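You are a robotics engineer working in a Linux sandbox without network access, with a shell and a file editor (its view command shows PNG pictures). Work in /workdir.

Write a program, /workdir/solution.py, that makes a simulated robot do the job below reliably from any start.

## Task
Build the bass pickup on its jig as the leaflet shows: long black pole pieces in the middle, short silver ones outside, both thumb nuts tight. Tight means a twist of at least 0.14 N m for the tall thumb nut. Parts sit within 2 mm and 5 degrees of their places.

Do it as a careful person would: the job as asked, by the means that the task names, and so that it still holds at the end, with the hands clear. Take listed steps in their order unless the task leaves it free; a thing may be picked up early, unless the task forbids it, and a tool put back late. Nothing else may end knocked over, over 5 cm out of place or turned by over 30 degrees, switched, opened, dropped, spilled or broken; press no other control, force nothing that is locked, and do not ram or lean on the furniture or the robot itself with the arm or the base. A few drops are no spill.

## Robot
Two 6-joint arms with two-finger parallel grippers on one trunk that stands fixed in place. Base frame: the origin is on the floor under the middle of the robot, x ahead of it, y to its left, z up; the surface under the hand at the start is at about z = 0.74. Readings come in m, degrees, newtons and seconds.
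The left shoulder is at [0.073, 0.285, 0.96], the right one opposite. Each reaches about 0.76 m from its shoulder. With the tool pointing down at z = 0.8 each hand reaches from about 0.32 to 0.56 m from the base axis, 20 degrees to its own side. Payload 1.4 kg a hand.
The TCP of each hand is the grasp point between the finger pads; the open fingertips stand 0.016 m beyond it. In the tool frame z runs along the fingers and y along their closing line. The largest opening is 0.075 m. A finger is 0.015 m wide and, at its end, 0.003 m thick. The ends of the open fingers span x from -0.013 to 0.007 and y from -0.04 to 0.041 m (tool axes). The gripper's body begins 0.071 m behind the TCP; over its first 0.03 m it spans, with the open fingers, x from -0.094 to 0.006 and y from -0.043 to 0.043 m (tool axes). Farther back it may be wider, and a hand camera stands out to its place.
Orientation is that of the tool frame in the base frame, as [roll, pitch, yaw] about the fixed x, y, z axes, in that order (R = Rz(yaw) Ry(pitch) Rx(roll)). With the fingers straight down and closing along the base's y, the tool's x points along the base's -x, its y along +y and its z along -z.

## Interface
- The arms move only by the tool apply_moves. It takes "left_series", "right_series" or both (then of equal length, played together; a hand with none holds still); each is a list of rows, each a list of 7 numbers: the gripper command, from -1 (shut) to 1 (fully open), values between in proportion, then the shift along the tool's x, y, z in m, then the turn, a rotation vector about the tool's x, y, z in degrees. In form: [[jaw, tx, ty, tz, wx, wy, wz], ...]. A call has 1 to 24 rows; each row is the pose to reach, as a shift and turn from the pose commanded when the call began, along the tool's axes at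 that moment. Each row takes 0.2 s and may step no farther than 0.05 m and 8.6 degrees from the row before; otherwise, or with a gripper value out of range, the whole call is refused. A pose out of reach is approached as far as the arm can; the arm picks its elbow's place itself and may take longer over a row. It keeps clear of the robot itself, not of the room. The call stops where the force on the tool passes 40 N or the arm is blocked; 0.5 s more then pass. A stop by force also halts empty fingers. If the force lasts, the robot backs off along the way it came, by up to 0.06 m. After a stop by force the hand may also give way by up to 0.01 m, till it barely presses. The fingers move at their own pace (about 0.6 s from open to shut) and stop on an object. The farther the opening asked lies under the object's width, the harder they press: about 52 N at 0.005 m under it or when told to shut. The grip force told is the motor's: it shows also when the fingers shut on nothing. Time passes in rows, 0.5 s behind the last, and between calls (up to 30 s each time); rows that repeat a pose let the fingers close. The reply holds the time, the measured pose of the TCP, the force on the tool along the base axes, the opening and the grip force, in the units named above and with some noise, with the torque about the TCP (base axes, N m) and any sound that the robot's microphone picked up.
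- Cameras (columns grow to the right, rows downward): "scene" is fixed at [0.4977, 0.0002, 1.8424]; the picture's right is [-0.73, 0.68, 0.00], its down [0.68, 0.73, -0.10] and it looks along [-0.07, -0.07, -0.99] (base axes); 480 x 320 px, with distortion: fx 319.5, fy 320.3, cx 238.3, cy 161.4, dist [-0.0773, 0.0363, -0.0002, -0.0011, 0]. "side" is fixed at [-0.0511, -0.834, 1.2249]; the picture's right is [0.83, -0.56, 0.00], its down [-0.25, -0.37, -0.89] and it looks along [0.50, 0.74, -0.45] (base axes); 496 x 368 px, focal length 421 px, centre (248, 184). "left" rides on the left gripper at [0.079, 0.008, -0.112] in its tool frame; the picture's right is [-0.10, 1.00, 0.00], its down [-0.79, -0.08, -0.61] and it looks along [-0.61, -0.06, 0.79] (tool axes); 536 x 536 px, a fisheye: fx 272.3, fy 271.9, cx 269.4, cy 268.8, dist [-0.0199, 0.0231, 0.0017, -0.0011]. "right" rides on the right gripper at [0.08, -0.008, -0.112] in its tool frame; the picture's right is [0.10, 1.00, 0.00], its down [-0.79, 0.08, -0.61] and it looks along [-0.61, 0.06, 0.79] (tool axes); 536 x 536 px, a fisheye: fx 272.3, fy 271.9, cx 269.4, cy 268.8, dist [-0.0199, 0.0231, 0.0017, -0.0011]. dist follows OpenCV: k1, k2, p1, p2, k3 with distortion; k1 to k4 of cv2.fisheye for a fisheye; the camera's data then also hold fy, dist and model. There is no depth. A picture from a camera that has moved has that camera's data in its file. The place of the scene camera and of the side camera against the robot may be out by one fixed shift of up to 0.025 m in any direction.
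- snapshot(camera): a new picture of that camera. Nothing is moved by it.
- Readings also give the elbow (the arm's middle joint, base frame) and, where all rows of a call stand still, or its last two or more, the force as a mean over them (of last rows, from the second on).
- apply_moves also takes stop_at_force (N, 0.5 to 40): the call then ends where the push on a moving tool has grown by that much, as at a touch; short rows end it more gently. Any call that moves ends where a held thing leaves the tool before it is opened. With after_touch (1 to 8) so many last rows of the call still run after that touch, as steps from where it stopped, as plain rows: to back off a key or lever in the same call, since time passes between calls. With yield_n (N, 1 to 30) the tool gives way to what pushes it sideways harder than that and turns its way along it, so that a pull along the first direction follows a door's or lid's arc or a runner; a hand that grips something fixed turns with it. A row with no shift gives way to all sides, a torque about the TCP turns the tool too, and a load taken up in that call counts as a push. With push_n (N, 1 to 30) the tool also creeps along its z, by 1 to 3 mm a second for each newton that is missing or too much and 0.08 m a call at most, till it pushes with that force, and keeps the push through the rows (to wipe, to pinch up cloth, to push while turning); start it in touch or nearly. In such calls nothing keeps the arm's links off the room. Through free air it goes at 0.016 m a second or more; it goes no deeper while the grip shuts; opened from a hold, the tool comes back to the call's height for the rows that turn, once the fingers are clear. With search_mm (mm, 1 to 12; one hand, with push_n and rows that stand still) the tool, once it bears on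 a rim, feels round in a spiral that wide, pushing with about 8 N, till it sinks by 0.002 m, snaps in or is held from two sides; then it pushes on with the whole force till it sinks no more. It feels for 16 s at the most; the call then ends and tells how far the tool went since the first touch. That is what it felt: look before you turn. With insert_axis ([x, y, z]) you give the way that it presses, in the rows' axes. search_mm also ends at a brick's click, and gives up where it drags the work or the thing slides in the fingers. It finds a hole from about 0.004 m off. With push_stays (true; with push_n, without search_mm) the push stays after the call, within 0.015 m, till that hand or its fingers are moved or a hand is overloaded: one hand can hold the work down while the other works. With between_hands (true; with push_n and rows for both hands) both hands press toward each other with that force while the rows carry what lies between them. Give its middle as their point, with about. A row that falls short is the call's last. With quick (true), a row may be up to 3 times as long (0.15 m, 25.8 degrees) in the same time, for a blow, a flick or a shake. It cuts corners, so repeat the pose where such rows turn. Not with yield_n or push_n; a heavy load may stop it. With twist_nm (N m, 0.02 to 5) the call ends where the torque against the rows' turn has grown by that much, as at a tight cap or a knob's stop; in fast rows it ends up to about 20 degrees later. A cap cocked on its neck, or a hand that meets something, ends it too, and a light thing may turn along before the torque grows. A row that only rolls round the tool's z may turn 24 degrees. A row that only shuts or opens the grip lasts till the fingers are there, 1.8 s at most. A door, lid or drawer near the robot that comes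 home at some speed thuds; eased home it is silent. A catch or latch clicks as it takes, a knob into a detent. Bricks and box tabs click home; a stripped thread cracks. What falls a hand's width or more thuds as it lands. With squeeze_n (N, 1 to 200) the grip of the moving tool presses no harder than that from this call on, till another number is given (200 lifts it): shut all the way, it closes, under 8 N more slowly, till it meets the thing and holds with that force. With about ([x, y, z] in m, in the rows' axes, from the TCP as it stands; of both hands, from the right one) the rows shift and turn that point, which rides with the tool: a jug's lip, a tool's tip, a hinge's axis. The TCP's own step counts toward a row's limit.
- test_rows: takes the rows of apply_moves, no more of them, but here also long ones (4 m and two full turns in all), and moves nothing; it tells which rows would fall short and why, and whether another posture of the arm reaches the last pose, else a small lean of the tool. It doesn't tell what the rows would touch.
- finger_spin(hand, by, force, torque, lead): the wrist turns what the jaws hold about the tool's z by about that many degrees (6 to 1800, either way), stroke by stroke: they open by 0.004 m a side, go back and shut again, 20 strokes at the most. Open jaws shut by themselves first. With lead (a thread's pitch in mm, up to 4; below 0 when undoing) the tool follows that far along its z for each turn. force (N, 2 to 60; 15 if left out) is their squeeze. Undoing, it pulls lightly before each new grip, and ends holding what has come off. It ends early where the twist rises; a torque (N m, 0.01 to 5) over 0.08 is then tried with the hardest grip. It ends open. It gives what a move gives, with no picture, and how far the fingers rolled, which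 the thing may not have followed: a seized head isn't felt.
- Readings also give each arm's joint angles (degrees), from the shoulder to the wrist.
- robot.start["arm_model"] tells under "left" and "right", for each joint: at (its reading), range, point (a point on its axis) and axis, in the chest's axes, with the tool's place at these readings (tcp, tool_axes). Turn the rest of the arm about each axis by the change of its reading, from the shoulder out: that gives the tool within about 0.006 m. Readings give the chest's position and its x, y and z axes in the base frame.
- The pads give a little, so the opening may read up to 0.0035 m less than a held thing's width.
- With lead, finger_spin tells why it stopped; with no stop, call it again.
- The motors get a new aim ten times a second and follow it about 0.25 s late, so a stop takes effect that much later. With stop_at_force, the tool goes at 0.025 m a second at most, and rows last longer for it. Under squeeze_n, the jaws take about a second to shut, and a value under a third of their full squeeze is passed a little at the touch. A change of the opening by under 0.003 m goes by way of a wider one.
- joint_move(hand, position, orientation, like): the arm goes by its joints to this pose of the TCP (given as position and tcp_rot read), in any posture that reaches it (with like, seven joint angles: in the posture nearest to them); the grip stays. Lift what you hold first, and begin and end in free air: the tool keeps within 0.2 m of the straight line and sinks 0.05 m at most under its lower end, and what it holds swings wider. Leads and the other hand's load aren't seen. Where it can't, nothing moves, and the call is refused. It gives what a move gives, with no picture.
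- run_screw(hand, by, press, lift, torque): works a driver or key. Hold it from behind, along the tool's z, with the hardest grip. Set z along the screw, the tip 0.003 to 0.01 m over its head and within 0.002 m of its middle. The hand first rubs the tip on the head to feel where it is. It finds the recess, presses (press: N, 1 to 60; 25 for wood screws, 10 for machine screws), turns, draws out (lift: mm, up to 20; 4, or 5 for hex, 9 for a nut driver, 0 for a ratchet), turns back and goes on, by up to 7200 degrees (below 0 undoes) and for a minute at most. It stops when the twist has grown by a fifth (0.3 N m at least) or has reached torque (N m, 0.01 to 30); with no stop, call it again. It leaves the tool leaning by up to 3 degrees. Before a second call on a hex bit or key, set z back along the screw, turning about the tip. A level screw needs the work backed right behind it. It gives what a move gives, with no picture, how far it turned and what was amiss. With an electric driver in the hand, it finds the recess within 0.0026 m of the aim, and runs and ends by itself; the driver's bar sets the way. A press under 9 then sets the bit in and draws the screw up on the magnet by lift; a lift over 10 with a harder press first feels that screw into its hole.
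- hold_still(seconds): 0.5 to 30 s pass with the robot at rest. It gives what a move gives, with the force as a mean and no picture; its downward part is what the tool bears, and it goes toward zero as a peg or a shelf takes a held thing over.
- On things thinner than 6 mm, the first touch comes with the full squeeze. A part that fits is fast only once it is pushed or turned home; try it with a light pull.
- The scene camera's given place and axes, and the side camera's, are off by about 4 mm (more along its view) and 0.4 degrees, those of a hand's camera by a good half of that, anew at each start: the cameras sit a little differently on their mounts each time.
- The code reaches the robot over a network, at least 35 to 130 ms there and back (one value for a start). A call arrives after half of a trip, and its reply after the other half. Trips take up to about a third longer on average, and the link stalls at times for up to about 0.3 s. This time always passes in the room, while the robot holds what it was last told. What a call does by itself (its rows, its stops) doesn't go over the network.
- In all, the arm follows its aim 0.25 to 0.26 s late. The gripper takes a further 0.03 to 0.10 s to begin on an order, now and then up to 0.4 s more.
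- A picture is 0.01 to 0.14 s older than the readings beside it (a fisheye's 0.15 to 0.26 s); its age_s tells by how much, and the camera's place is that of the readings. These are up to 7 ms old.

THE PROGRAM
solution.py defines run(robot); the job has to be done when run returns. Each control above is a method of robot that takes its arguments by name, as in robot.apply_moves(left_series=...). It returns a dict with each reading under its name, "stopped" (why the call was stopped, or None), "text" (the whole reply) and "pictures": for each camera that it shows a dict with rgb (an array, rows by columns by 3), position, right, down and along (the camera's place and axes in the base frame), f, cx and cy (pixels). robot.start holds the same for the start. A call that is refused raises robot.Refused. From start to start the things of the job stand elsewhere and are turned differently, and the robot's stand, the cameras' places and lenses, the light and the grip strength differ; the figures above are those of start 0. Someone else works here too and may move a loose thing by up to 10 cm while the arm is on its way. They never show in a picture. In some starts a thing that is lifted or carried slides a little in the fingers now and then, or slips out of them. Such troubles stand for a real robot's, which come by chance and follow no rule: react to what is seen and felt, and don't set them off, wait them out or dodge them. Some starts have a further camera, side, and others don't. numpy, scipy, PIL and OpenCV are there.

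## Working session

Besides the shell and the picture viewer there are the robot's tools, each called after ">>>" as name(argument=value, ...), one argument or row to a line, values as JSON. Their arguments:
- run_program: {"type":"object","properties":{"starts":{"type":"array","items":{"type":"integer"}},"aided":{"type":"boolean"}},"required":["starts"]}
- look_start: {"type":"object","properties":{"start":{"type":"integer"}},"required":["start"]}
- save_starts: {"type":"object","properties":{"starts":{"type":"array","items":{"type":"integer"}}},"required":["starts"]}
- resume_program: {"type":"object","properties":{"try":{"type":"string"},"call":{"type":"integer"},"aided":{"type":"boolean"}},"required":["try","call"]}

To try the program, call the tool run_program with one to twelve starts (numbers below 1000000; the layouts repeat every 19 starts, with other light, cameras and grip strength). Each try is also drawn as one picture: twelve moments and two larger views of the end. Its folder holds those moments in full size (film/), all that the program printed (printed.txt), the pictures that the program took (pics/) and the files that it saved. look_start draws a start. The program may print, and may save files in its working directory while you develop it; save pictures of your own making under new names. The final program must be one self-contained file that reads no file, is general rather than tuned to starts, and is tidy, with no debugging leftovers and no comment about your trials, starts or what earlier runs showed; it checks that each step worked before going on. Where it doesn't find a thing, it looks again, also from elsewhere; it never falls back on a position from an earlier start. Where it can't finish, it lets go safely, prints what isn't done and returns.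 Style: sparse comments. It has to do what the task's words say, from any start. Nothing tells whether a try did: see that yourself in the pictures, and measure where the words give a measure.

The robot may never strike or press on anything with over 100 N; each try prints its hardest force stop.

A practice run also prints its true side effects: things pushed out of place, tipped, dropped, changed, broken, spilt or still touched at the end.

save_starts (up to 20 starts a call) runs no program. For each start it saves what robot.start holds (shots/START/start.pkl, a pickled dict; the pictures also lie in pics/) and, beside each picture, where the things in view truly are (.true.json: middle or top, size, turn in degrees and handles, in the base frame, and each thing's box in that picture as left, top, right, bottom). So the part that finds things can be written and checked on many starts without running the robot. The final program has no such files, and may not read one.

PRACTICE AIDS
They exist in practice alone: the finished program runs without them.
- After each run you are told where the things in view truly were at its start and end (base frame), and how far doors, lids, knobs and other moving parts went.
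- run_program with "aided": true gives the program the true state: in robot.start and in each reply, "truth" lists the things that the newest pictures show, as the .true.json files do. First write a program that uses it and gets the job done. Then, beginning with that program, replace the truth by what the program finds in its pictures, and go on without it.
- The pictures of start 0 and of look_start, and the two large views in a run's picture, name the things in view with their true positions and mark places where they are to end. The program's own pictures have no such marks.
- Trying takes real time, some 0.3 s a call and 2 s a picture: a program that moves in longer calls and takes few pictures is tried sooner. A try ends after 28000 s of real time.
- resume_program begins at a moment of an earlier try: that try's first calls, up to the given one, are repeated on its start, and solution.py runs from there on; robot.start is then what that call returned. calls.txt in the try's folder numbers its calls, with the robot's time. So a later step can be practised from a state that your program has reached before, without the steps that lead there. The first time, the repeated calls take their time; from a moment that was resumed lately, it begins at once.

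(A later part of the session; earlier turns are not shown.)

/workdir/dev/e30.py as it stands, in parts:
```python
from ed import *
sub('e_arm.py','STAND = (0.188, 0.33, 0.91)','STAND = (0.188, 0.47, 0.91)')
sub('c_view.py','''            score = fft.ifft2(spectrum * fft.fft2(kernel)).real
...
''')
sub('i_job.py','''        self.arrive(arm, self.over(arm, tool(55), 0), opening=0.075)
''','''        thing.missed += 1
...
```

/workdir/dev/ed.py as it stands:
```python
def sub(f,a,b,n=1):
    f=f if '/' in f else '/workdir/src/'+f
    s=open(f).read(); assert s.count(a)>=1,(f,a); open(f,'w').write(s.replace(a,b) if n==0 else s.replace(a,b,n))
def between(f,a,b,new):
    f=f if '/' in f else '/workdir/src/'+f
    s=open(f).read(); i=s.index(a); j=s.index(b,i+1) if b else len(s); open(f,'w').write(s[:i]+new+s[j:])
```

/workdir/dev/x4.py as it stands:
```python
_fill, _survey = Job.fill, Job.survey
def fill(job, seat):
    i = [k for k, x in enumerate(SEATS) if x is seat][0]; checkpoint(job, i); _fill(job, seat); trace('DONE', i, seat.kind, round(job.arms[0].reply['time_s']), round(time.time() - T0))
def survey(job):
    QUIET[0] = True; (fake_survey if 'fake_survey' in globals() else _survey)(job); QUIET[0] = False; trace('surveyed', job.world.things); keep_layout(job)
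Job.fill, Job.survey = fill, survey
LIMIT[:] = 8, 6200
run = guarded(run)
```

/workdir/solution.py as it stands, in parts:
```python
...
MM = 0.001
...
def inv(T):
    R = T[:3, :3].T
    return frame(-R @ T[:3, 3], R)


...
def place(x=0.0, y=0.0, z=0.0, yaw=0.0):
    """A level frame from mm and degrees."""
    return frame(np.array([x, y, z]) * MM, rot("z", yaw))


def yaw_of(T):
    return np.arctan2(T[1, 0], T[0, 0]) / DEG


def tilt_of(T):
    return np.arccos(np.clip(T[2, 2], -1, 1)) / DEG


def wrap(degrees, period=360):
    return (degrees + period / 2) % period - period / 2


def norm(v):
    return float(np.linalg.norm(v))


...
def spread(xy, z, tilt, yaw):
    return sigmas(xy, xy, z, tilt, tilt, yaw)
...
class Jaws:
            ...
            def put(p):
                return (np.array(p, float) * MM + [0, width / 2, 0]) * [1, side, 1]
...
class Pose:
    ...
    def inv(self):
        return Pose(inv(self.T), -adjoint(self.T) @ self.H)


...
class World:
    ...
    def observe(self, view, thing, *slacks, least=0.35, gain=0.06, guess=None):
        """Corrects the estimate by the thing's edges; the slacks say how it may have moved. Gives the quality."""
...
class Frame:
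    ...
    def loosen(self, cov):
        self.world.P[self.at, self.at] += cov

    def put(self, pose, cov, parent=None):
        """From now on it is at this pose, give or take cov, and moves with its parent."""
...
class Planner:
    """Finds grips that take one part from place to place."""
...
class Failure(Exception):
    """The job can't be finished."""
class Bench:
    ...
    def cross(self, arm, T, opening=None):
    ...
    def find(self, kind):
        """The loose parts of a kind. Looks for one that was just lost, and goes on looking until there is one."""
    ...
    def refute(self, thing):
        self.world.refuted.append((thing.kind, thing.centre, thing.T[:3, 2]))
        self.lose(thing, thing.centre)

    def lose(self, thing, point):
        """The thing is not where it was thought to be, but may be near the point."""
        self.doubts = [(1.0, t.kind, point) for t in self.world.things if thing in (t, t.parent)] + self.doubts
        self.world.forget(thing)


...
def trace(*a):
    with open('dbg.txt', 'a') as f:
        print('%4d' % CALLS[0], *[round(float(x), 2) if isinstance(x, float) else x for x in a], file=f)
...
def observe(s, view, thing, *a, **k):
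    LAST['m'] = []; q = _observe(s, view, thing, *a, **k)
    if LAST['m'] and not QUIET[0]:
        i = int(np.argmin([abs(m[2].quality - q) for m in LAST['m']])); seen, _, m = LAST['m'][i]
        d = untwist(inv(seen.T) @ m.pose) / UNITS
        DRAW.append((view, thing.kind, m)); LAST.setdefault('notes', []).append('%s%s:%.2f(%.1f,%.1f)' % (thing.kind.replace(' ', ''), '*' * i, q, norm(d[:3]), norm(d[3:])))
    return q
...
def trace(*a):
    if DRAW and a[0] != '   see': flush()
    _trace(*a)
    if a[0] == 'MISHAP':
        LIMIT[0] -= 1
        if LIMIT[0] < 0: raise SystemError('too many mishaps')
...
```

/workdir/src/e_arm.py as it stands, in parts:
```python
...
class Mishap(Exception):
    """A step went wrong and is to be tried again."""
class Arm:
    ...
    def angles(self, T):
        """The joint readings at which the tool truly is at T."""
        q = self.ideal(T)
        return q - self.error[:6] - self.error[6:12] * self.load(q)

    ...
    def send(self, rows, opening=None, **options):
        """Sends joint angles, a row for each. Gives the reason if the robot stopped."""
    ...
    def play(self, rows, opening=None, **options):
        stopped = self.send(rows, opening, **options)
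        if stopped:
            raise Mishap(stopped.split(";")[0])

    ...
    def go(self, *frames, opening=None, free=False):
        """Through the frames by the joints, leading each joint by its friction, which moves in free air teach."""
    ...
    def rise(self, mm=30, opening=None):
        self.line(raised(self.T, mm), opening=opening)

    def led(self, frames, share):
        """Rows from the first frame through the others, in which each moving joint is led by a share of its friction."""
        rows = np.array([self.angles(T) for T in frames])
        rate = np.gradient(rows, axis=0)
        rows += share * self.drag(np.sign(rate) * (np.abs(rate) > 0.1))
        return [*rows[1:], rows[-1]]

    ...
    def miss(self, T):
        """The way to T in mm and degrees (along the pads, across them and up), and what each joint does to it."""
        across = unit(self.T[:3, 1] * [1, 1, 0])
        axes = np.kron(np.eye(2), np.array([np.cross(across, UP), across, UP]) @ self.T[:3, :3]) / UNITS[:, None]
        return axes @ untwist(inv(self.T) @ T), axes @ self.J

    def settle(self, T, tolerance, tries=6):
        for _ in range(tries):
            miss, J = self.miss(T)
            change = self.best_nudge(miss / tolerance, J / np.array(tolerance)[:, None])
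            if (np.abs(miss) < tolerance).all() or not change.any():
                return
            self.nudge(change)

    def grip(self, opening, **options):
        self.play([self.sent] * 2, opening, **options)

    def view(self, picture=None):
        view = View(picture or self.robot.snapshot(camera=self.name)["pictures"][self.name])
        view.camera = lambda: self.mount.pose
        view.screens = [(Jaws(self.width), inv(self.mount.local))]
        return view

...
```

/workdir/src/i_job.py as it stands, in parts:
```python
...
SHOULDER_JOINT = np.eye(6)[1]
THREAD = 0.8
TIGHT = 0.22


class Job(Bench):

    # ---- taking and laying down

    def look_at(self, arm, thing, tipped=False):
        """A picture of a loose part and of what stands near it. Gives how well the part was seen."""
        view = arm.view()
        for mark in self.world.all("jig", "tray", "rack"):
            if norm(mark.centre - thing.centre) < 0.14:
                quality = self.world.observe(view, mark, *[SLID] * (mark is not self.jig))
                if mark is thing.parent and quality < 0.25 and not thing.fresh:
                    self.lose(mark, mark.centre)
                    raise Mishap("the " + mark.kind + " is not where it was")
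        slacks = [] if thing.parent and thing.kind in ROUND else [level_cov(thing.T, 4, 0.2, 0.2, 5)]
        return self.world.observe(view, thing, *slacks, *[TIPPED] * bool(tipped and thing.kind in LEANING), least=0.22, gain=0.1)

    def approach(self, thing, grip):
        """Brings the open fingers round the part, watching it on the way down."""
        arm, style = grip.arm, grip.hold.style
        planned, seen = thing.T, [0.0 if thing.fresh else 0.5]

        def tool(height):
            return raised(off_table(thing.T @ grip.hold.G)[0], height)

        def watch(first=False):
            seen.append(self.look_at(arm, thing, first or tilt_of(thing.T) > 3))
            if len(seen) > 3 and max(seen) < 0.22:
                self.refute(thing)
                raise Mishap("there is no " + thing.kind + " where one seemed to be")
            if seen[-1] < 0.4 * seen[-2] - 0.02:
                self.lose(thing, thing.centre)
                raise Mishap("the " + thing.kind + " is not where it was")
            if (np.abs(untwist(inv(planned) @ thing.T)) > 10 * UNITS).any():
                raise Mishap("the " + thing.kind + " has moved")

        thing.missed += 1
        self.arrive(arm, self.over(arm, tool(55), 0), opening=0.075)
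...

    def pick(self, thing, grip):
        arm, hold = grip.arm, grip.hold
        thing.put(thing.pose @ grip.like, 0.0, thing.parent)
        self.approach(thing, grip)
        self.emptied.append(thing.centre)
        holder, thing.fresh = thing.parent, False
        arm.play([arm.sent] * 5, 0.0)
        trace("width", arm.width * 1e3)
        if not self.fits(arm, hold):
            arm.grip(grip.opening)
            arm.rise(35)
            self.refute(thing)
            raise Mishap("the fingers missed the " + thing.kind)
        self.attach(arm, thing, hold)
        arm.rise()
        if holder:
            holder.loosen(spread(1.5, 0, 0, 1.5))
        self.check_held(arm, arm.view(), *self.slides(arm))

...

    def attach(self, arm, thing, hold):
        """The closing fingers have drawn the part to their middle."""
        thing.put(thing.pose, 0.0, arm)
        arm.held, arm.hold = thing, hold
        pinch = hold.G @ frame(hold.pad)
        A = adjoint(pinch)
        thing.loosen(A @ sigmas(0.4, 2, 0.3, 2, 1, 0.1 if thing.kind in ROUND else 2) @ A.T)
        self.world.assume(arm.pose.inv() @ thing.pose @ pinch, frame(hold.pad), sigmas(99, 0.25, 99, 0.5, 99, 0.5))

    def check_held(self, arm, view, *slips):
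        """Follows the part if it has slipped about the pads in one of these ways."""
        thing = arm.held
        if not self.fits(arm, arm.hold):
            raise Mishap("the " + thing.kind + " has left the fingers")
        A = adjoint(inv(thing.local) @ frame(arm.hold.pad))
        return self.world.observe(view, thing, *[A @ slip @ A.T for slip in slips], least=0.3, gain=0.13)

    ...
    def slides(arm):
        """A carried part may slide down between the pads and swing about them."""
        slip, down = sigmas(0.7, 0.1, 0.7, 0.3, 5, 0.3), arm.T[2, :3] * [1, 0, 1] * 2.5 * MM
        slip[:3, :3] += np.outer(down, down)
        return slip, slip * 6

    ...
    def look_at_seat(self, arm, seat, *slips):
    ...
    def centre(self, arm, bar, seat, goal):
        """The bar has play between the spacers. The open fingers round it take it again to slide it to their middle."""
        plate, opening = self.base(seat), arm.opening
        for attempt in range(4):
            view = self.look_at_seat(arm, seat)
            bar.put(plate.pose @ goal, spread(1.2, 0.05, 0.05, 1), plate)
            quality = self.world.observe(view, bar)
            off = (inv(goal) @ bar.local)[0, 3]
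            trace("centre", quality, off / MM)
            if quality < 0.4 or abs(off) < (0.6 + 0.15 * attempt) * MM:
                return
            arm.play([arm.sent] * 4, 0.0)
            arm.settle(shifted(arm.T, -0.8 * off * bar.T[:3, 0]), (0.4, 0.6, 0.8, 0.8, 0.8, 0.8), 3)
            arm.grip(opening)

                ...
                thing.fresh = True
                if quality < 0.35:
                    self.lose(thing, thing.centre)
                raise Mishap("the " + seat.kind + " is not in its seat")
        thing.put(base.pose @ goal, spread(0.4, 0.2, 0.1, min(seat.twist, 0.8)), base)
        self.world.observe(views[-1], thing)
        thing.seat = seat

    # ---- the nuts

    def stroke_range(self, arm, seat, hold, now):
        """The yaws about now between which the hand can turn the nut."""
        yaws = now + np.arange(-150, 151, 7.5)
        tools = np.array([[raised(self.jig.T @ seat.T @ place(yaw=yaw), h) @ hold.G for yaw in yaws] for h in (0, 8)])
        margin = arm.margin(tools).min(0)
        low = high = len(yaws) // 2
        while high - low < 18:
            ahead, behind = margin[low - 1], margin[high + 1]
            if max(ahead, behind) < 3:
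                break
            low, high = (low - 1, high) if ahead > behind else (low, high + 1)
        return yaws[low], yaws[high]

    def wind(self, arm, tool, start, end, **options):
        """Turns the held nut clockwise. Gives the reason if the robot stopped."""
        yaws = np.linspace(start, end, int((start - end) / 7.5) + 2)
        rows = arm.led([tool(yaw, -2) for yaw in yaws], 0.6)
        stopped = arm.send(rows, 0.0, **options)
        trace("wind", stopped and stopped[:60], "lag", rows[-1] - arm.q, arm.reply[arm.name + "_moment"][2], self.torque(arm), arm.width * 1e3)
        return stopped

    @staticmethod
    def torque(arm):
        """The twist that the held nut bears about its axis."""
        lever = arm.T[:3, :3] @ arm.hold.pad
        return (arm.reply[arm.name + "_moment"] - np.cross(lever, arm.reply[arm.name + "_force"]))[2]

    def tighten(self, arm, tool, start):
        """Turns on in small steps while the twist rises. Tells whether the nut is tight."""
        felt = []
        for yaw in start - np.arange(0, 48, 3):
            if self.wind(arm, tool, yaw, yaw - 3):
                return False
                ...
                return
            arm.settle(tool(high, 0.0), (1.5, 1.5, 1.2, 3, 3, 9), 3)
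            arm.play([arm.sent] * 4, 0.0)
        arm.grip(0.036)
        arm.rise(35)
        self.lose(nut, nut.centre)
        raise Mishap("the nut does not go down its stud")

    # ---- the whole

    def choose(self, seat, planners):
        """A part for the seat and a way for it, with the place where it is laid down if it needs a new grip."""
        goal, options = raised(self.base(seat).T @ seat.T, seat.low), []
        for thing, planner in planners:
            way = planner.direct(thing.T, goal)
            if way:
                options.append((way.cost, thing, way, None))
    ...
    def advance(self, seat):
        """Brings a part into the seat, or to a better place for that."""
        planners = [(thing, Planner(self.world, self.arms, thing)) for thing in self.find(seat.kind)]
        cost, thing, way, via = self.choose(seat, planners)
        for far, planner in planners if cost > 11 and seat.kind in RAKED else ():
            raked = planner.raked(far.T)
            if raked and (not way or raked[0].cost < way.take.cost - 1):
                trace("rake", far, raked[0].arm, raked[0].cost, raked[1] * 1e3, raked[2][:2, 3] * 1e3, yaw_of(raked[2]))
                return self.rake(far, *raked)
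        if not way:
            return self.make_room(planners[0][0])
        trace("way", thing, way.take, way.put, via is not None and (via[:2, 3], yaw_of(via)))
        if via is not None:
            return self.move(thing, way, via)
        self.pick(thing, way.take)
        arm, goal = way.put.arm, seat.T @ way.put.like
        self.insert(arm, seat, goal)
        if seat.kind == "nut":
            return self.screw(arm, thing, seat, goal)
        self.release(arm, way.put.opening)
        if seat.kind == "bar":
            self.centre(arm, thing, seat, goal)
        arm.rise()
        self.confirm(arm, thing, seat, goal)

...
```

```bash
cd /workdir/dev; awk '$1>=850 && $1<=912' ../runs/024_start105/dbg.txt | cut -c1-200; sed -n '866,912p' ../runs/024_start105/calls.txt | tr '\n' ';'; grep -h "turned" ../runs/02[34]_start*/dbg.txt | awk '{print $5}' | sort | uniq -c
```

```text
 854 wind None lag [-0.1   0.87 -0.34  0.03 -0.67 -0.48] 0.03 0.04 18.3
 854 turned 137.55 2.69 True False 0
 859 wind None lag [-0.13  0.8  -0.72  0.48 -0.72 -0.34] 0.06 0.07 18.6
 859 turned 135.05 2.39 True False 0
 862    see 862 l jig:0.64(3.4,1.5) shell:0.53(0.3,0.1) nut:0.61(1.1,1.2)
 862 nut 0.61 2.26
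 866 turned 0.0 2.31 False False 0
 869    see 869 l jig:0.53(1.2,0.7) shell:0.46(0.6,0.3) nut:0.59(1.8,0.4)
 869 nut 0.59 2.55
 873 turned 0.0 2.46 False False 0
 876    see 876 l jig:0.66(2.7,0.8) shell:0.44(0.4,0.2) nut:0.54(0.3,0.7)
 876 nut 0.54 2.47
 881 wind None lag [-0.12  0.62 -0.54  0.58 -0.23 -0.24] 0.04 0.04 18.5
 881 turned 135.5 2.17 True False 0
 884    see 884 l jig:0.58(2.3,0.9) shell:0.53(0.2,0.1) nut:0.53(0.8,1.1)
 884 nut 0.53 1.69
 888   ! apply_moves stopped in row 4 (left hand): the held thing left the tool; the commanded pose is now the measured one ['stopped in row 4 (left hand): the held thing left the tool; the commanded 
 889 MISHAP stopped in row 4 (left hand): the held thing left the tool
 890 way nut(500,81,26.3,90,1.1) <left w20@0 p20 y-105 o34 c0.2> <left w20@0 p20 y-75 o34 c0.5> False
 895    see 893 l jig:0.67(0.8,0.9) nut:0.41(0.9,0.4)
 897    see 895 l jig:0.66(0.8,0.3) nut:0.51(0.2,0.1)
 903    see 897 l jig:0.65(0.3,0.2) nut:0.54(0.3,0.0)
 903    see 903 l jig:0.65(2.0,0.4) nut:0.48(1.0,0.0)
 903 grasp [ 0.05 -1.31  0.07 -0.15 -0.18 -0.33]
 904 width 18.2
 909    see 906 l nut:0.54(1.5,0.3)
 911    see 909 l jig:0.72(1.9,0.6) shell:0.51(0.8,0.2) nut:0.61(1.3,0.2)
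 911    see 911 l jig:0.73(0.6,0.0) shell:0.54(0.5,0.1) nut:0.63(1.7,0.1)
 911 aim [-0.56  0.32 -7.15 -0.38  1.15  0.46] [-2.65  2.87  4.85  0.81 -0.56 -0.05]
866 1434.9 s apply_moves;867 1436.4 s apply_moves;868 1437.8 s apply_moves;869 1438.0 s snapshot;870 1439.8 s apply_moves;871 1441.2 s apply_moves;872 1442.7 s apply_moves;873 1444.3 s apply_moves;874 1445.8 s apply_moves;875 1447.3 s apply_moves;876 1447.4 s snapshot;877 1449.3 s apply_moves;878 1450.5 s apply_moves;879 1452.0 s apply_moves;880 1453.6 s apply_moves;881 1458.4 s apply_moves;882 1459.8 s apply_moves;883 1464.5 s apply_moves;884 1464.7 s snapshot;885 1466.5 s apply_moves;886 1467.9 s apply_moves;887 1469.4 s apply_moves;888 1471.1 s apply_moves;889 1471.9 s joint_move;890 1473.6 s apply_moves;891 1476.3 s apply_moves;892 1477.1 s joint_move;893 1477.3 s snapshot;894 1479.4 s apply_moves;895 1479.5 s snapshot;896 1481.4 s apply_moves;897 1481.5 s snapshot;898 1482.9 s apply_moves;899 1484.2 s apply_moves;900 1485.4 s apply_moves;901 1486.7 s apply_moves;902 1487.9 s apply_moves;903 1488.1 s snapshot;904 1490.1 s apply_moves;905 1491.8 s apply_moves;906 1491.9 s snapshot;907 1494.5 s apply_moves;908 1495.4 s joint_move;909 1495.5 s snapshot;910 1497.7 s apply_moves;911 1497.9 s snapshot;912 1499.9 s apply_moves;     54 False
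    629 True
```

```bash
cd /workdir/dev; for f in ../runs/024_start*/dbg.txt; do echo -n "$(basename $(dirname $f)) "; awk '/ way nut/{printf " [%s %s] ", $4, $6} / turned /{printf "%s", ($5=="True")?(($6=="True")?"T":"."):"x"} END{print ""}' $f; done; python3 ov2.py 105:862,869,876,884,903 -r 024 -b 200,150,340,300 -z 2.7 -c 5
```

```text
024_start101  [<left p25] ................TT [<left p30] ................TT
024_start103 
024_start105  [<right p25] ................TT [<right p5]  [<left p20] .....x.......xx. [<left p20] ..TT
024_start106  [<right p20] ................TT [<right p35] ...................TT
024_start107  [<right p10] ................TT [<right p25] ................TT
024_start108  [<right p25] .......T......T...T.TT [<right p20]  [<left p20] ...............xxxx
024_start110  [<right p15] ................TT [<right p30] ................TT
024_start112  [<right p10] ................TT [<right p15] ................TT
024_start113  [<right p15] ................TT [<right p35] ................TT
024_start95  [<right p15] ................T.T.TT [<right p30] ................TT
024_start97  [<right p20] ................TT [<right p35] ................TT
024_start99  [<right p10] ...............TT [<right p20] ................TT
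```

View /workdir/v/a.png

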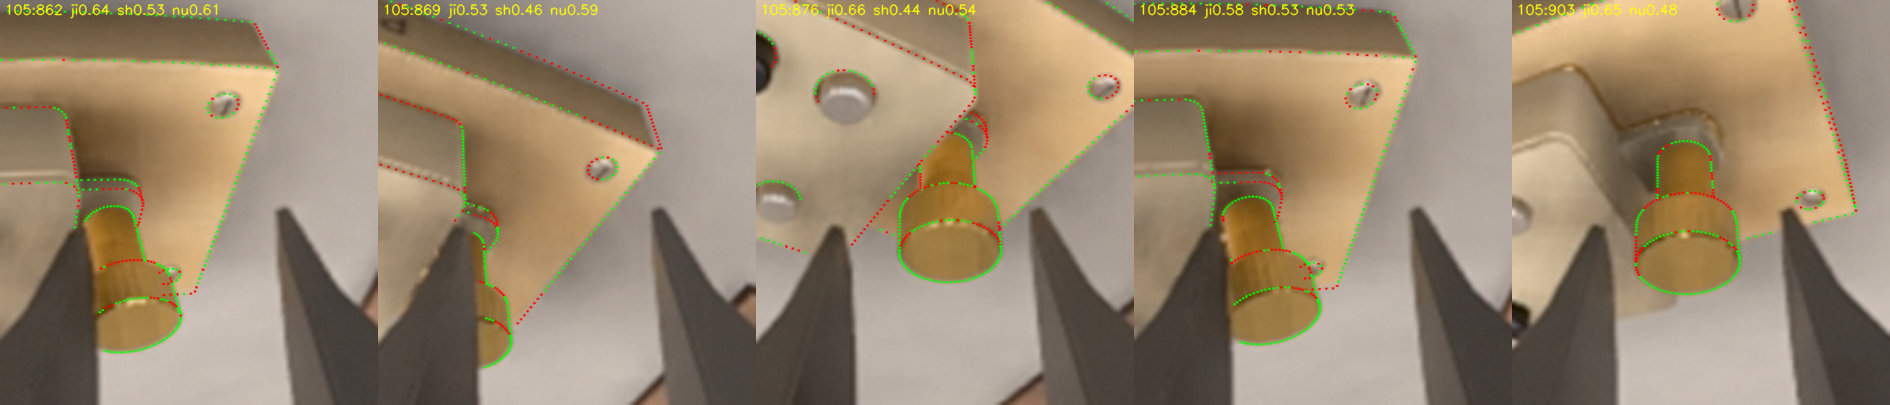

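```bash
cd /workdir/dev; awk '$1>=925' ../runs/024_start108/dbg.txt | cut -c1-170 | head -40; python3 - <<'E'
import numpy as np
np.set_printoptions(precision=1,suppress=True,linewidth=200)
for run,a,b in (('105',850,890),('108',925,962)):
    print(run)
    for l in open('/workdir/runs/024_start%s/moves.txt'%run):
        w=l.split();v=np.array(w[:-1],float)
        if a<=v[0]<=b: q=v[3:9];print(int(v[0]),w[-1],'from',q,'sent',q+v[9:15],'lag',v[9:15]-v[21:27])
E
```

```text
 929 wind None lag [-0.19  1.01 -1.25  0.93 -0.16 -0.99] 0.02 0.03 18.1
 929 turned 134.21 1.21 True False 0
 935 turned 0.0 1.21 False False 0
 938    see 938 l jig:0.73(3.8,0.4) shell:0.63(0.2,0.1) nut:0.49(0.2,0.7)
 938 nut 0.49 1.15
 942 turned 0.0 1.18 False False 0
 945    see 945 l jig:0.74(3.5,0.3) shell:0.63(0.4,0.0) nut:0.48(0.9,0.6)
 945 nut 0.48 1.2
 949 turned 0.0 1.19 False False 0
 952    see 952 l jig:0.78(2.0,0.1) shell:0.65(0.4,0.1) nut:0.63(0.6,0.6)
 952 nut 0.63 1.21
 956 turned 0.0 1.2 False False 0
 959    see 959 l jig:0.77(1.7,0.1) shell:0.64(0.2,0.0) nut:0.57(0.2,0.7)
 959 nut 0.57 1.15
 961 Traceback (most recent call last):
  File "solution.py", line 2390, in run
    try: f(Spy(robot))
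         ~^^^^^^^^^^^^
  File "solution.py", line 2286, in run
    job.fill(seat)
    ~~~~~~~~^^^^^^
  File "solution.py", line 2397, in fill
    i = [k for k, x in enumerate(SEATS) if x is seat][0]; checkpoint(job, i); _fill(job, seat); trace('DONE', i, seat.kind, round(job.arms[0].reply['time_s']), round(time
                                                                              ~~~~~^^^^^^^^^^^
  File "solution.py", line 2260, in fill
    self.advance(seat)
    ~~~~~~~~~~~~^^^^^^
  File "solution.py", line 2209, in advance
    return self.screw(arm, thing, seat, goal)
           ~~~~~~~~~~^^^^^^^^^^^^^^^^^^^^^^^^
  File "solution.py", line 2165, in screw
    arm.settle(tool(high, 0.0), (1.5, 1.5, 1.2, 3, 3, 9), 3)
    ~~~~~~~~~~^^^^^^^^^^^^^^^^^^^^^^^^^^^^^^^^^^^^^^^^^^^^^^
  File "solution.py", line 1041, in settle
    self.nudge(change)
    ~~~~~~~~~~^^^^^^^^
  File "solution.py", line 2375, in nudge
    q, d, b = s.q.copy(), s.drag(np.sign(change), s.extra), s.error[12:18].copy(); _nudge(s, change)
                                                                                   ~~~~~~^^^^^^^^^^^
  File "solution.py", line 1016, in nudge
105
851 go from [ 25.6  52.2  67.6  51.4  72.5 -72.8] sent [ 29.9  51.3  69.2  49.  109.7  63.8] lag [-0.   0.2 -0.6  0.2 -0.  -0.1]
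852 nudge from [ 30.   51.1  69.8  48.8 109.7  63.9] sent [ 30.   51.1  69.8  48.8 109.7  66.6] lag [-0.1  0.   0.  -0.  -0.  -0.2]
856 go from [ 25.6  52.4  67.3  51.8  72.8 -73. ] sent [ 29.9  51.4  69.2  49.  109.7  63.8] lag [ 0.  -0.   0.3 -0.2  0.3 -0.1]
857 nudge from [ 29.9  51.4  68.9  49.2 109.4  63.9] sent [ 29.9  51.7  68.9  49.2 109.1  63.9] lag [-0.  -0.1 -0.  -0.1  0.1 -0. ]
861 go from [ 25.7  52.5  67.6  51.4  72.8 -73.1] sent [ 29.9  51.4  69.3  48.9 109.7  63.8] lag [-2.4 -0.5 -0.5 -1.  -4.  17.3]
863 nudge from [ 32.3  51.9  69.8  49.9 113.7  46.4] sent [ 29.5  51.9  68.   49.9 110.3  64.8] lag [-2.9 -0.3 -1.3 -1.  -4.1 16.3]
864 nudge from [ 32.5  52.1  69.3  50.9 114.4  48.5] sent [ 29.4  52.1  67.6  50.9 110.3  67.4] lag [-3.1 -0.4 -1.  -1.5 -4.5 15.7]
865 nudge from [ 32.6  52.6  68.5  52.3 114.8  51.7] sent [ 29.7  52.6  66.8  51.2 110.5  65.1] lag [-2.9 -0.4 -0.9 -2.1 -4.5 12.4]
868 go from [ 30.1  51.2  70.1  53.9 108.1  61.6] sent [ 29.6  51.3  69.4  48.9 109.4  64.8] lag [-0.5  0.1 -0.7 -5.4  1.3  1.1]
870 nudge from [ 30.1  51.2  70.1  54.3 108.1  63.7] sent [ 30.1  50.8  70.1  48.1 110.4  63.7] lag [-0.3  0.2 -1.1 -5.   1.6  0.9]
871 nudge from [ 30.4  50.6  71.2  53.1 108.8  62.8] sent [ 30.4  50.3  71.2  46.9 110.8  62.8] lag [-0.2 -0.1 -0.3 -5.6  1.3  0.9]
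872 nudge from [ 30.6  50.4  71.5  52.5 109.5  61.9] sent [ 30.6  50.2  71.5  46.4 111.4  61.9] lag [-0.2  0.1 -0.6 -5.3  1.5  0.8]
875 go from [ 30.1  50.   72.1  47.2 108.6  59.8] sent [ 29.8  51.3  69.3  48.9 109.6  64.5] lag [-0.2  0.6 -0.5  0.3  0.5 -0.1]
877 nudge from [ 29.9  50.7  69.8  48.6 109.2  64.6] sent [ 29.9  51.2  69.8  48.6 109.9  65.5] lag [-0.  -0.1 -0.3  0.4 -0.1 -0. ]
878 nudge from [ 29.9  51.3  70.1  48.2 110.   65.5] sent [ 29.9  51.   70.1  48.2 110.   65.5] lag [-0.  -0.3 -0.   0.1  0.   0. ]
879 nudge from [ 30.   51.3  70.1  48.1 110.   65.5] sent [ 30.   51.   70.1  48.1 110.   64.8] lag [-0.  -0.2 -0.   0.2  0.   0.2]
883 go from [ 25.6  52.7  67.5  51.2  72.3 -72.7] sent [ 29.8  51.4  69.3  48.9 109.7  64.2] lag [-2.2 -0.5 -0.3 -0.5 -3.4 19.3]
885 nudge from [ 32.1  51.9  69.6  49.4 113.1  44.9] sent [ 29.6  51.9  68.1  49.5 110.3  63.4] lag [-2.5 -0.5 -0.5 -1.1 -3.1 17.4]
886 nudge from [ 32.1  52.4  68.6  50.6 113.4  46. ] sent [ 29.6  52.4  67.3  50.6 110.3  64.7] lag [-2.5 -0.3 -0.8 -0.8 -3.1 17.5]
887 nudge from [ 32.1  52.7  68.   51.4 113.4  47.3] sent [ 29.5  52.7  66.6  51.4 110.3  66. ] lag [-2.6 -0.5 -0.4 -1.2 -3.2 17.4]
890 go from [ 31.4  53.1  67.   53.1 108.4  62.1] sent [ 31.4  51.1  63.6  58.4 108.5  62. ] lag [ 0.   0.4 -0.9  0.4  0.1 -0.1]
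108
925 go from [ 18.3  53.3  67.3  57.   71.7 -68.8] sent [ 22.4  52.3  68.7  54.8 109.1  67.7] lag [-0.1  0.2 -0.   0.1  0.2  0.1]
926 nudge from [ 22.6  52.1  68.7  54.7 108.9  67.6] sent [ 22.6  52.5  68.7  54.7 109.1  67.3] lag [-0.1 -0.2  0.1 -0.1 -0.   0.2]
927 nudge from [ 22.7  52.7  68.6  54.8 109.1  67.1] sent [ 22.7  52.4  68.6  54.8 109.4  67.4] lag [ 0.  -0.1 -0.  -0.1  0.  -0.1]
931 go from [ 18.2  52.9  68.1  56.1  71.6 -68.4] sent [ 22.4  52.3  68.7  54.8 109.1  67.7] lag [-0.9 -0.2  0.  -6.3 -0.4  2.6]
932 nudge from [ 23.4  52.5  68.7  61.1 109.5  65.1] sent [ 23.4  52.3  68.7  55.1 111.4  68.3] lag [-0.3  0.1 -0.6 -5.7  1.   1.5]
933 nudge from [ 23.7  52.2  69.3  60.8 110.4  66.8] sent [ 22.7  52.   69.3  54.3 110.4  66.8] lag [-0.8  0.  -0.5 -6.   0.5  0.7]
934 nudge from [ 23.5  51.9  69.8  60.3 109.9  66.1] sent [ 22.6  51.7  69.8  53.7 109.9  66.1] lag [-0.5  0.1 -0.6 -5.9  0.9  0.9]
937 go from [ 22.5  51.5  70.2  59.9 109.4  64. ] sent [ 22.4  52.3  68.7  54.8 109.1  67.7] lag [-0.1  0.8 -1.4 -5.7 -0.3  1. ]
939 nudge from [ 22.5  51.5  70.1  60.5 109.4  66.7] sent [ 22.9  51.5  70.1  53.2 109.4  66.7] lag [ 0.   0.1 -0.3 -6.9 -0.5  0.8]
940 nudge from [ 22.9  51.4  70.4  60.1 109.9  65.9] sent [ 22.9  51.4  70.4  52.8 109.2  65.9] lag [ 0.1  0.1 -0.2 -6.9 -0.6  0.7]
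941 nudge from [ 22.8  51.3  70.6  59.8 109.8  65.2] sent [ 22.8  51.3  70.6  52.6 109.1  65.2] lag [ 0.   0.1 -0.2 -6.8 -0.7  0.7]
944 go from [ 22.3  51.1  70.6  59.  110.1  63.7] sent [ 22.6  52.4  68.6  54.6 109.   67.8] lag [ 0.3  0.8 -0.9 -5.9 -1.2  1.1]
946 nudge from [ 22.3  51.6  69.6  60.5 110.2  66.6] sent [ 22.3  51.7  69.6  53.6 107.4  66.6] lag [ 0.3  0.2 -0.1 -6.6 -2.1  0.9]
947 nudge from [ 22.1  51.5  69.7  60.3 109.4  65.7] sent [ 22.1  51.7  69.7  53.5 107.2  65.7] lag [ 0.1  0.2 -0.  -6.7 -1.9  0.7]
948 nudge from [ 21.9  51.5  69.7  60.1 109.1  65. ] sent [ 21.9  51.7  69.7  54.  107.2  69.2] lag [ 0.1  0.2 -0.1 -6.6 -1.6  1.1]
951 go from [ 21.9  51.7  69.2  60.8 110.4  68.2] sent [ 22.7  52.3  68.6  54.6 108.9  67.8] lag [ 0.8  0.6 -0.6 -6.1 -1.5  0.3]
953 nudge from [ 21.9  51.7  69.2  60.7 110.4  67.5] sent [ 21.9  51.9  69.2  54.2 106.2  67.5] lag [ 0.5  0.3 -0.1 -6.3 -2.8  0.9]
954 nudge from [ 21.4  51.7  69.2  60.5 109.   66.6] sent [ 23.1  52.   69.2  54.  109.   66.6] lag [ 0.9  0.4 -0.1 -6.1 -2.1  1. ]
955 nudge from [ 22.2  51.7  69.4  60.2 111.1  65.6] sent [ 22.2  51.8  69.4  54.3 106.9  69.2] lag [ 0.4  0.3 -0.2 -6.1 -3.1  1.6]
958 go from [ 21.9  51.6  69.2  60.7 110.6  67.9] sent [ 22.7  52.3  68.6  54.6 108.8  67.8] lag [ 0.8  0.7 -0.7 -5.9 -1.9  0.6]
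960 nudge from [ 22.   51.6  69.3  60.5 110.7  67.2] sent [ 22.   51.9  69.3  54.1 106.3  67.2] lag [ 0.5  0.3 -0.1 -6.2 -3.   0.9]
961 nudge from [ 21.4  51.6  69.4  60.3 109.3  66.3] sent [ 22.9  52.   69.4  53.9 108.3  66.3] lag [ 1.   0.5 -0.3 -5.9 -2.2  1. ]
```

```bash
cd /workdir/dev; cat > e31.py <<'E'
from ed import *
between('i_job.py','    # ---- the nuts','    # ---- the whole','''    # ---- the nuts

    def screw(self, arm, nut, seat, goal, height):
        fastener = Fastener(self, arm, nut, seat, yaw_of(inv(seat.T) @ goal), height)
        tight = fastener.run()
        arm.rise(35, opening=NUT_OPENING)
        if not tight:
            self.lose(nut, nut.centre)
            raise Mishap("the nut does not go down its stud")
        nut.seat = seat

    def on_stud(self, nut, seat):
        T = inv(self.jig.T @ seat.T) @ nut.T
        return norm(T[:2, 3]) < 4 * MM and T[2, 3] < seat.entry * MM and tilt_of(T) < 8

    def screw_on(self, nut, seat):
        """Goes on with a nut that is on its stud already."""
        height = max(0.0, (inv(self.jig.T @ seat.T) @ nut.T)[2, 3] / MM)
        nut.put(self.jig.pose @ seat.T @ place(z=height), spread(0.3, 2, 0.7, 0.1))
        grips = Planner(self.world, self.arms, nut).grips(nut.T, True, 1)
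        if not grips:
            raise Failure("the nut on its stud is out of reach")
        grip = min(grips, key=lambda grip: grip.cost)
        self.grasp(nut, grip)
        self.screw(grip.arm, nut, seat, seat.T @ grip.like, height)

''')
between('i_job.py','    def pick(self','    def attach(','''    def grasp(self, thing, grip):
        arm, hold = grip.arm, grip.hold
        thing.put(thing.pose @ grip.like, 0.0, thing.parent)
        self.approach(thing, grip)
        self.emptied.append(thing.centre)
        thing.fresh = False
        arm.shut()
        trace("width", arm.width * 1e3)
        if not arm.fits(hold):
            arm.grip(grip.opening)
            arm.rise(35)
            self.refute(thing)
            raise Mishap("the fingers missed the " + thing.kind)
        self.attach(arm, thing, hold)

    def pick(self, thing, grip):
        arm, holder = grip.arm, thing.parent
        self.grasp(thing, grip)
        arm.rise()
        if holder:
            holder.loosen(spread(1.5, 0, 0, 1.5))
        self.check_held(arm, arm.view(), *self.slides(arm))

''')
sub('i_job.py','self.fits(arm, arm.hold)','arm.fits(arm.hold)',0)
sub('i_job.py','            arm.play([arm.sent] * 4, 0.0)\n            arm.settle(shifted','            arm.shut()\n            arm.settle(shifted')
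sub('e_arm.py','''    def grip(self, opening, **options):
        self.play([self.sent] * 2, opening, **options)
''','''    def grip(self, opening):
        self.play([self.sent] * 2, opening)

    def shut(self):
        self.play([self.sent] * 5, 0.0)

    def fits(self, hold):
        return max(hold.style.width - 4.5, 0.7) < self.width / MM < hold.style.width + 3
''')
sub('i_job.py','''        planners = [(thing, Planner(self.world, self.arms, thing)) for thing in self.find(seat.kind)]
''','''        things = self.find(seat.kind)
        for thing in things:
            if seat.kind == "nut" and self.on_stud(thing, seat):
                return self.screw_on(thing, seat)
        planners = [(thing, Planner(self.world, self.arms, thing)) for thing in things]
''')
sub('i_job.py','return self.screw(arm, thing, seat, goal)','return self.screw(arm, thing, seat, goal, seat.entry - 3)')
sub('i_job.py','''THREAD = 0.8
TIGHT = 0.22

''','''THREAD = 0.8
TIGHT = 0.22
NUT_OPENING = 0.036


class Fastener:
    """Screws the nut in the hand down its stud, stroke by stroke. The height is that over its seat, in mm."""

    def __init__(self, job, arm, nut, seat, yaw, height):
        self.job, self.arm, self.hold, self.nut, self.seat, self.height = job, arm, arm.hold, nut, seat, height
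        self.low, self.high = self.stroke_range(yaw)
        trace("strokes", self.low, self.high)

    def tool(self, yaw, above=0.0):
        return self.job.jig.T @ self.seat.T @ place(z=self.height + above, yaw=yaw) @ self.hold.G

    def heading(self):
        middle = (self.low + self.high) / 2
        return middle + wrap(yaw_of(inv(self.job.jig.T @ self.seat.T) @ self.arm.T @ inv(self.hold.G)) - middle)

    def stroke_range(self, now):
        """The yaws about now between which the hand can turn the nut."""
        yaws = now + np.arange(-150, 151, 7.5)
        margin = self.arm.margin(np.array([[self.tool(yaw, up) for yaw in yaws] for up in (-self.height, 6)])).min(0)
        low = high = len(yaws) // 2
        while high - low < 18:
            ahead, behind = margin[low - 1], margin[high + 1]
            if max(ahead, behind) < 3:
                break
            low, high = (low - 1, high) if ahead > behind else (low, high + 1)
        return yaws[low], yaws[high]

    def wind(self, start, end, **options):
        """Turns the held nut clockwise. Gives the reason if the robot stopped."""
        yaws = np.linspace(start, end, int((start - end) / 7.5) + 2)
        rows = self.arm.led([self.tool(yaw, -2) for yaw in yaws], 0.6)
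        stopped = self.arm.send(rows, 0.0, **options)
        trace("wind", stopped and stopped[:60], "lag", rows[-1] - self.arm.q, self.torque(), self.arm.width * 1e3)
        return stopped

    def torque(self):
        """The twist that the held nut bears about its axis."""
        moment, force = (self.arm.reply[self.arm.name + key] for key in ("_moment", "_force"))
        return (moment - np.cross(self.arm.T[:3, :3] @ self.hold.pad, force))[2]

    def tighten(self, start):
        """Turns on in small steps while the twist rises. Tells whether the nut is tight."""
        felt = []
        for yaw in start - np.arange(0, 48, 3):
            if self.wind(yaw, yaw - 3):
                return False
            felt.append(self.torque())
            if len(felt) > 2 and felt[-1] > TIGHT + 0.08 and felt[-2] > TIGHT:
                return True
            if len(felt) > 8 and max(felt[-3:]) < 0.14:
                return False
        return sorted(felt)[-4] > TIGHT

    def swing_back(self):
        """Lets go and turns back, high enough for the fingertips to pass over the shell."""
        arm, now = self.arm, self.heading()
        arm.held = None
        self.nut.put(self.job.jig.pose @ self.seat.T @ place(z=self.height), spread(0.3, 2, 0.7, 0.1), self.job.jig)
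        arm.send([arm.angles(self.tool(now, 1))] * 4, NUT_OPENING)
        with contextlib.suppress(Mishap):
            arm.go(*[self.tool(yaw, 9) for yaw in np.linspace(now, self.high, 10)], self.tool(self.high, 1))

    def look(self):
        """Corrects the hand's place and the nut's height. Tells whether the nut is on its stud."""
        quality = self.job.world.observe(self.job.look_at_seat(self.arm, self.seat), self.nut)
        seen = (inv(self.seat.T) @ self.nut.local)[2, 3] / MM
        self.height = max(0.0, self.height + 0.6 * (seen - self.height))
        trace("nut", quality, seen)
        return quality > 0.25

    def take_again(self):
        """Shuts the fingers on the nut if they get round it. Tells whether they hold it."""
        arm, tool = self.arm, self.tool(self.high, 0.3)
        with contextlib.suppress(Mishap):
            arm.settle(tool, (1.5, 1.5, 1.2, 3, 3, 9), 3)
            trace("round", arm.miss(tool)[0])
            if norm(arm.miss(tool)[0][:3]) < 4:
                arm.shut()
        return arm.fits(self.hold)

    def run(self):
        """Tells whether the nut got tight. The fingers end open."""
        gripped, stiff, tight, unseen = True, False, 0, 0
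        for stroke in range(70):
            start = self.heading()
            if gripped and stiff:
                stiff = self.tighten(start)
                tight += stiff
            elif gripped:
                stiff = bool(self.wind(start, min(self.low, start - 3), twist_nm=TIGHT))
            self.height = max(0.0, self.height - THREAD * (start - self.heading()) / 360)
            trace("turned", start - self.heading(), self.height, gripped, stiff, tight)
            self.swing_back()
            if stroke % 3 == 0 or stiff or unseen or not gripped:
                unseen = 0 if self.look() else unseen + 1
            if tight >= (1 if self.height < 2 else 2):
                return True
            if unseen > 1 and not gripped:
                break
            gripped = self.take_again()
        return False

''')
E
python3 e31.py && ./mk.sh x4.py && python3 -m pyflakes ../solution.py | head; awk 'length>120{print FILENAME": "FNR": "length}' ../src/*.py | wc -l; cat fake.py | head -60
```

```text
40
# offline smoke test with a perfect robot that sees nothing
import pickle,os,sys,numpy as np
s=int(sys.argv[1]);os.makedirs(f'/tmp/fake_start{s}',exist_ok=True);os.chdir(f'/tmp/fake_start{s}');os.system('rm -rf dbg.txt ck ov')
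G={'__name__':'sol'};exec(open('/workdir/solution.py').read(),G);globals().update({k:v for k,v in G.items() if not k.startswith('__')})
class R:
    class Refused(Exception):pass
    def __init__(s,n):
        s.start=pickle.load(open(f'/workdir/shots/{n%19}/start.pkl','rb'));s.T={h:read_pose(s.start,h) for h in SIDE};s.w={h:.075 for h in SIDE};s.t=0;s.winds=0;s.pics=0;s.calls=0;s.q={h:inverse(SIDE[h],s.T[h]) for h in SIDE};s.c=dict(s.q)
    def apply_moves(s,**k):
        stopped=None;s.calls+=1
        for h in SIDE:
            rows=k.get(h+'_series')
            if not rows:continue
            assert len(rows)<=24;prev=np.eye(4)
            for r in rows:
                T=twist(np.r_[r[1:4],np.array(r[4:])*DEG]);d=untwist(inv(prev)@T);prev=T
                s.follow(h,s.T[h]@T,2)
                assert k.get('quick') or norm(d[:3])<=.05 and norm(d[3:])<=8.6*DEG,(d,rows)
            s.follow(h,s.T[h]@T,6);s.T[h]=s.T[h]@T;w=.0375*(1+rows[-1][0]);s.w[h]=max(w,s.hold[h]);s.t+=.2*len(rows)+.6
            if 'twist_nm' in k:
                s.winds+=1
                if s.winds>18: stopped='twist';s.T[h]=forward(SIDE[h],s.q[h])[0];s.c[h]=s.q[h]
        r={'stopped':stopped,'text':'time_s: 1','time_s':s.t}
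        for h in SIDE:
            M=forward(SIDE[h],s.q[h])[0];r[h+'_position']=M[:3,3];r[h+'_tcp_rot']=Rotation.from_matrix(M[:3,:3]).as_euler('xyz',degrees=True);r[h+'_gripper_width']=s.w[h]
            r[h+'_joint angles']=np.insert(s.q[h],2,0);r[h+'_force']=[0,0,0];r[h+'_moment']=[0,0,.35*(s.winds>18)]
        return r
    def follow(s,h,T,n):
        g=inverse(SIDE[h],T)
        for _ in range(n): s.c[h]=s.c[h]+(g-s.c[h])*.6;s.q[h]=np.clip(s.q[h],s.c[h]-FRICTION*.85,s.c[h]+FRICTION*.85)
    def joint_move(s,hand,position,orientation,like):
        s.T[hand]=frame(position,Rotation.from_euler("xyz",orientation,degrees=True).as_matrix());return s.apply_moves()
    def snapshot(s,camera):
        p=dict(s.start['pictures'][camera]);s.pics+=1
        if camera in SIDE:p['rgb']=p['rgb']*0+100
        return {'pictures':{camera:p},'truth':[]}
def survey(job):
    for kind,T in pickle.load(open('/workdir/dev/lay/%d.pkl'%(s%19),'rb')): job.world.add(kind,known(T),spread(.1,.1,.1,.1))
    job.jig=job.world.all('jig')[0]
    for arm in job.arms[::-1]: job.park(arm)
    for arm in job.arms:
        for yaw, distance in ((25, 0.36), (60, 0.33), (0, 0.33)): job.view_from(arm, (0.47, -0.05 * arm.side), yaw * arm.side, 0, distance)
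        for spot, yaw, pitch, distance in TOUR:
            job.view_from(arm, np.array(spot) * [1, -arm.side] if spot else job.jig.centre, -yaw * arm.side, pitch, distance)
Job.survey=survey;World.observe=lambda *a,**k:0.7
_pick=Job.pick
def pick(job,thing,grip): r.hold[grip.arm.name]=grip.hold.style.width*MM;r.winds=0;_pick(job,thing,grip)
Job.pick=pick;_ph=Job.press_home;Job.press_home=lambda *a:0*_ph(*a)
r=R(s);r.hold={h:0 for h in SIDE};G['run'](r);print(s,'time',round(r.t),'calls',r.calls,'pics',r.pics)
python3.13: No module named pyflakes
```

```bash
cd /workdir/dev; python3 - <<'E'
from ed import *
sub('i_job.py','''        arm.rise(35, opening=NUT_OPENING)
''','''        arm.grip(NUT_OPENING)
        arm.rise(35)
''')
sub('i_job.py','"""Tells whether the nut got tight. The fingers end open."""','"""Tells whether the nut got tight."""')
E
cd ../src; awk 'length>120 && $0 !~ /^ *trace\(/{print FILENAME":"FNR":"$0}' *.py
```

```text
b_shape.py:128:        above = np.min([np.maximum(s.distance(points[..., :2], holes=False), points[..., 2] - s.z1) for s in self.slabs], 0)
b_shape.py:151:                rows.append(np.c_[a + np.outer(np.linspace(start, end, count), b - a), np.tile(unit(b - a), (count, 1))])
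b_shape.py:190:                  + [Slab(5.7, w, 0, 5.4, 14, (x, y)) for x in (-25, 25) for y, w in ((20.6, 23.6), (-39.7, 49.8))], 2.5),
c_view.py:161:            pose, after, weight = outline.refine(pose, prior, cov, ((2, 1.4, 1, 0.7, 0.5), (1, 0.7, 0.5, 0.4))[stage - 2])
c_view.py:194:        """The best places within the box (x0, x1, y0, y1), as (score, frame). Edges that run on both ways don't count."""
d_world.py:115:                    norm(unit(c) - unit(centre)) < 1.3 * (other.shape.radius / norm(c) + thing.shape.radius / norm(centre))):
e_arm.py:14:                       np.r_[0.5, 0.6, 0.6, 2.4, 1.7, 2.4, 0.01, 0.5, 1, 1.7, 2, 1, BACKLASH, 20, 20, 20, 0.25, 0.3, 0.01]])
e_arm.py:61:    return frame(reply[name + "_position"], Rotation.from_euler("xyz", reply[name + "_tcp_rot"], degrees=True).as_matrix())
e_arm.py:112:        q += np.linalg.solve(A.T @ A + np.eye(6) / 0.04 ** 2, A.T @ (untwist(inv(T) @ read_pose(reply, self.name)) * weight))
e_arm.py:205:        way = np.vstack([np.linspace(a, b, int(np.abs(b - a).max() / 3) + 2)[:-1] for a, b in zip(way, way[1:])] + [way[-1]])
e_arm.py:249:        """Rows from the first frame through the others, in which each moving joint is led by a share of its friction."""
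e_arm.py:258:        change = change + (direction * BACKLASH + self.error[12:18]).clip(-2 * BACKLASH, 2 * BACKLASH) * (direction != 0)
e_arm.py:263:        self.extra = np.clip(0.9 * self.extra + 0.5 * self.lack(direction, goal - self.q), -0.4 * FRICTION, 0.4 * FRICTION)
f_plan.py:16:    "plate": [Style((39.5, 0), (0, 180), 34.5, 5.5, 0)] + [Style((39.5, y), ALL_ROUND, 2.5, 6, ROUGH) for y in (16, -16)],
f_plan.py:19:    "coil": [Style((0, 0), (0,), 20.7, 1.5, 0), Style((26, 0), (0, 180), 20.7, 1.5, ROUGH), Style((0, 0), (0,), 20.7, 6, ROUGH)],
f_plan.py:22:    "shell": [Style((0, 0), (0,), 59.1, 7, 0), Style((30, 0), (0, 180), 59.1, 4, ROUGH), Style((0, 0), (0,), 59.1, 13.5, ROUGH)],
f_plan.py:77:    for z, back, thick in ((15.5, -1, 2.6), (12, -5.5, 3.2), (8, -11, 3.9), (3, -15.5, 4.8), (-4, -22, 6), (-12, -29, 7.4),
f_plan.py:188:        points = np.einsum("vij,nj->vni", places[:, :3, :3], apply(rest, self.outline) * [1, 1, 0]) + places[:, None, :3, 3]
f_plan.py:192:            room[near] = np.minimum(room[near], shape.clearance(apply(inv(T), points[near] + UP * 3 * MM)).min(1, initial=1))
f_plan.py:201:        cost = cost + self.least_effort(self.grips(T, False, 4), places) + np.linalg.norm(places[:, :3, 3] - T[:3, 3], axis=1) * 2
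f_plan.py:243:            free = next((d for d in np.arange(0, 0.15, 0.02) if not self.clear(shifted(T, unit(way) * (d + 0.02)))), 0.16)
f_plan.py:263:        """The ways to push the part with shut fingertips, as (cost, grip, push, place). Pushes on an end are less sure."""
f_plan.py:265:        sides = [((x, y), (0, y)) for x in (-0.7, -0.3, 0, 0.3, 0.7) for y in (1, -1)] + [((x, 0), (x, 0)) for x in (1, -1)]
f_plan.py:280:        """For a part that no grip reaches: a push to where one does, or else toward it, as (grip, push, place), or None."""
f_plan.py:282:        bounds = [cost + min((self.efforts(arm, U, False).min(1) + self.costs).min() for arm in self.arms) for cost, *_, U in pushes]
f_plan.py:285:                best = min(best, (pushes[k][0] + grip.cost + grip.hold.cost, pushes[k][1:]), key=lambda option: option[0])
g_find.py:137:        ring = np.vstack([np.c_[thing.centre[:2] + (thing.shape.radius + r) * np.c_[np.cos(a), np.sin(a)], 0 * a + TABLE]
g_find.py:143:            own, table = np.median(view.sample(own)[0], 0), view.sample(table)[0][view.sample(table, self.masks[k])[0] > 0.5]
g_find.py:145:                table = table[np.argsort(np.ptp(table, axis=1) / (table.mean(1) + 1) - table.mean(1) / 500)[:len(table) // 2]]
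g_find.py:166:            options = [self.rate(*option[1:]) if option[0] > least else option for option in options if self.missing(kind)]
g_find.py:224:                options = [self.rate(k, holder.pose @ T, cov) for k in HOLDERS if HOLDERS[k] == holder.kind and self.missing(k)]
h_job.py:9:SWEEP = [np.array([x, y * sign, TABLE]) for x, sign in ((0.29, 1), (0.47, -1), (0.65, 1)) for y in np.arange(-0.51, 0.52, 0.17)]
h_job.py:125:                views.append(self.world.keep(self.with_jig(self.view_from(arm, spot, -yaw * arm.side, pitch, distance))))
i_job.py:17:ASIDE = [(0, 0)] * 3 + [(1.2, 0), (-1.2, 0), (0, 1.2), (0, -1.2), (0, 0), (1.3, 1.3), (-1.3, -1.3), (1.3, -1.3), (-1.3, 1.3)]
i_job.py:143:        return self.world.observe(view, thing, *slacks, *[TIPPED] * bool(tipped and thing.kind in LEANING), least=0.22, gain=0.1)
i_job.py:307:            if self.guided(arm, seat, goal) or (np.abs(miss) < 1 + np.array([1, 1, 2, 2, 2, 1]) * 0.12 * (attempt + 1)).all():
i_job.py:343:            self.world.assume((self.base(seat).pose @ goal).inv() @ part.pose, place(z=seat.entry), sigmas(99, 99, 0.5, 99, 99, 99))
i_job.py:391:        screens = view.screens + [(t.shape, camera @ t.T) for t in self.world.all("long pole", "short pole") if t.seat and t is not pole]
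i_job.py:530:                staged = Planner(self.world, self.arms, pole).staged(pole.T, raised(self.base(seat).T @ seat.T, seat.low))
i_job.py:559:            cost = np.repeat(cost, len(planner.likes)) + effort(arm, tools) + 3 * np.linalg.norm((tools - arm.T)[:, :3, 3], axis=1)
```

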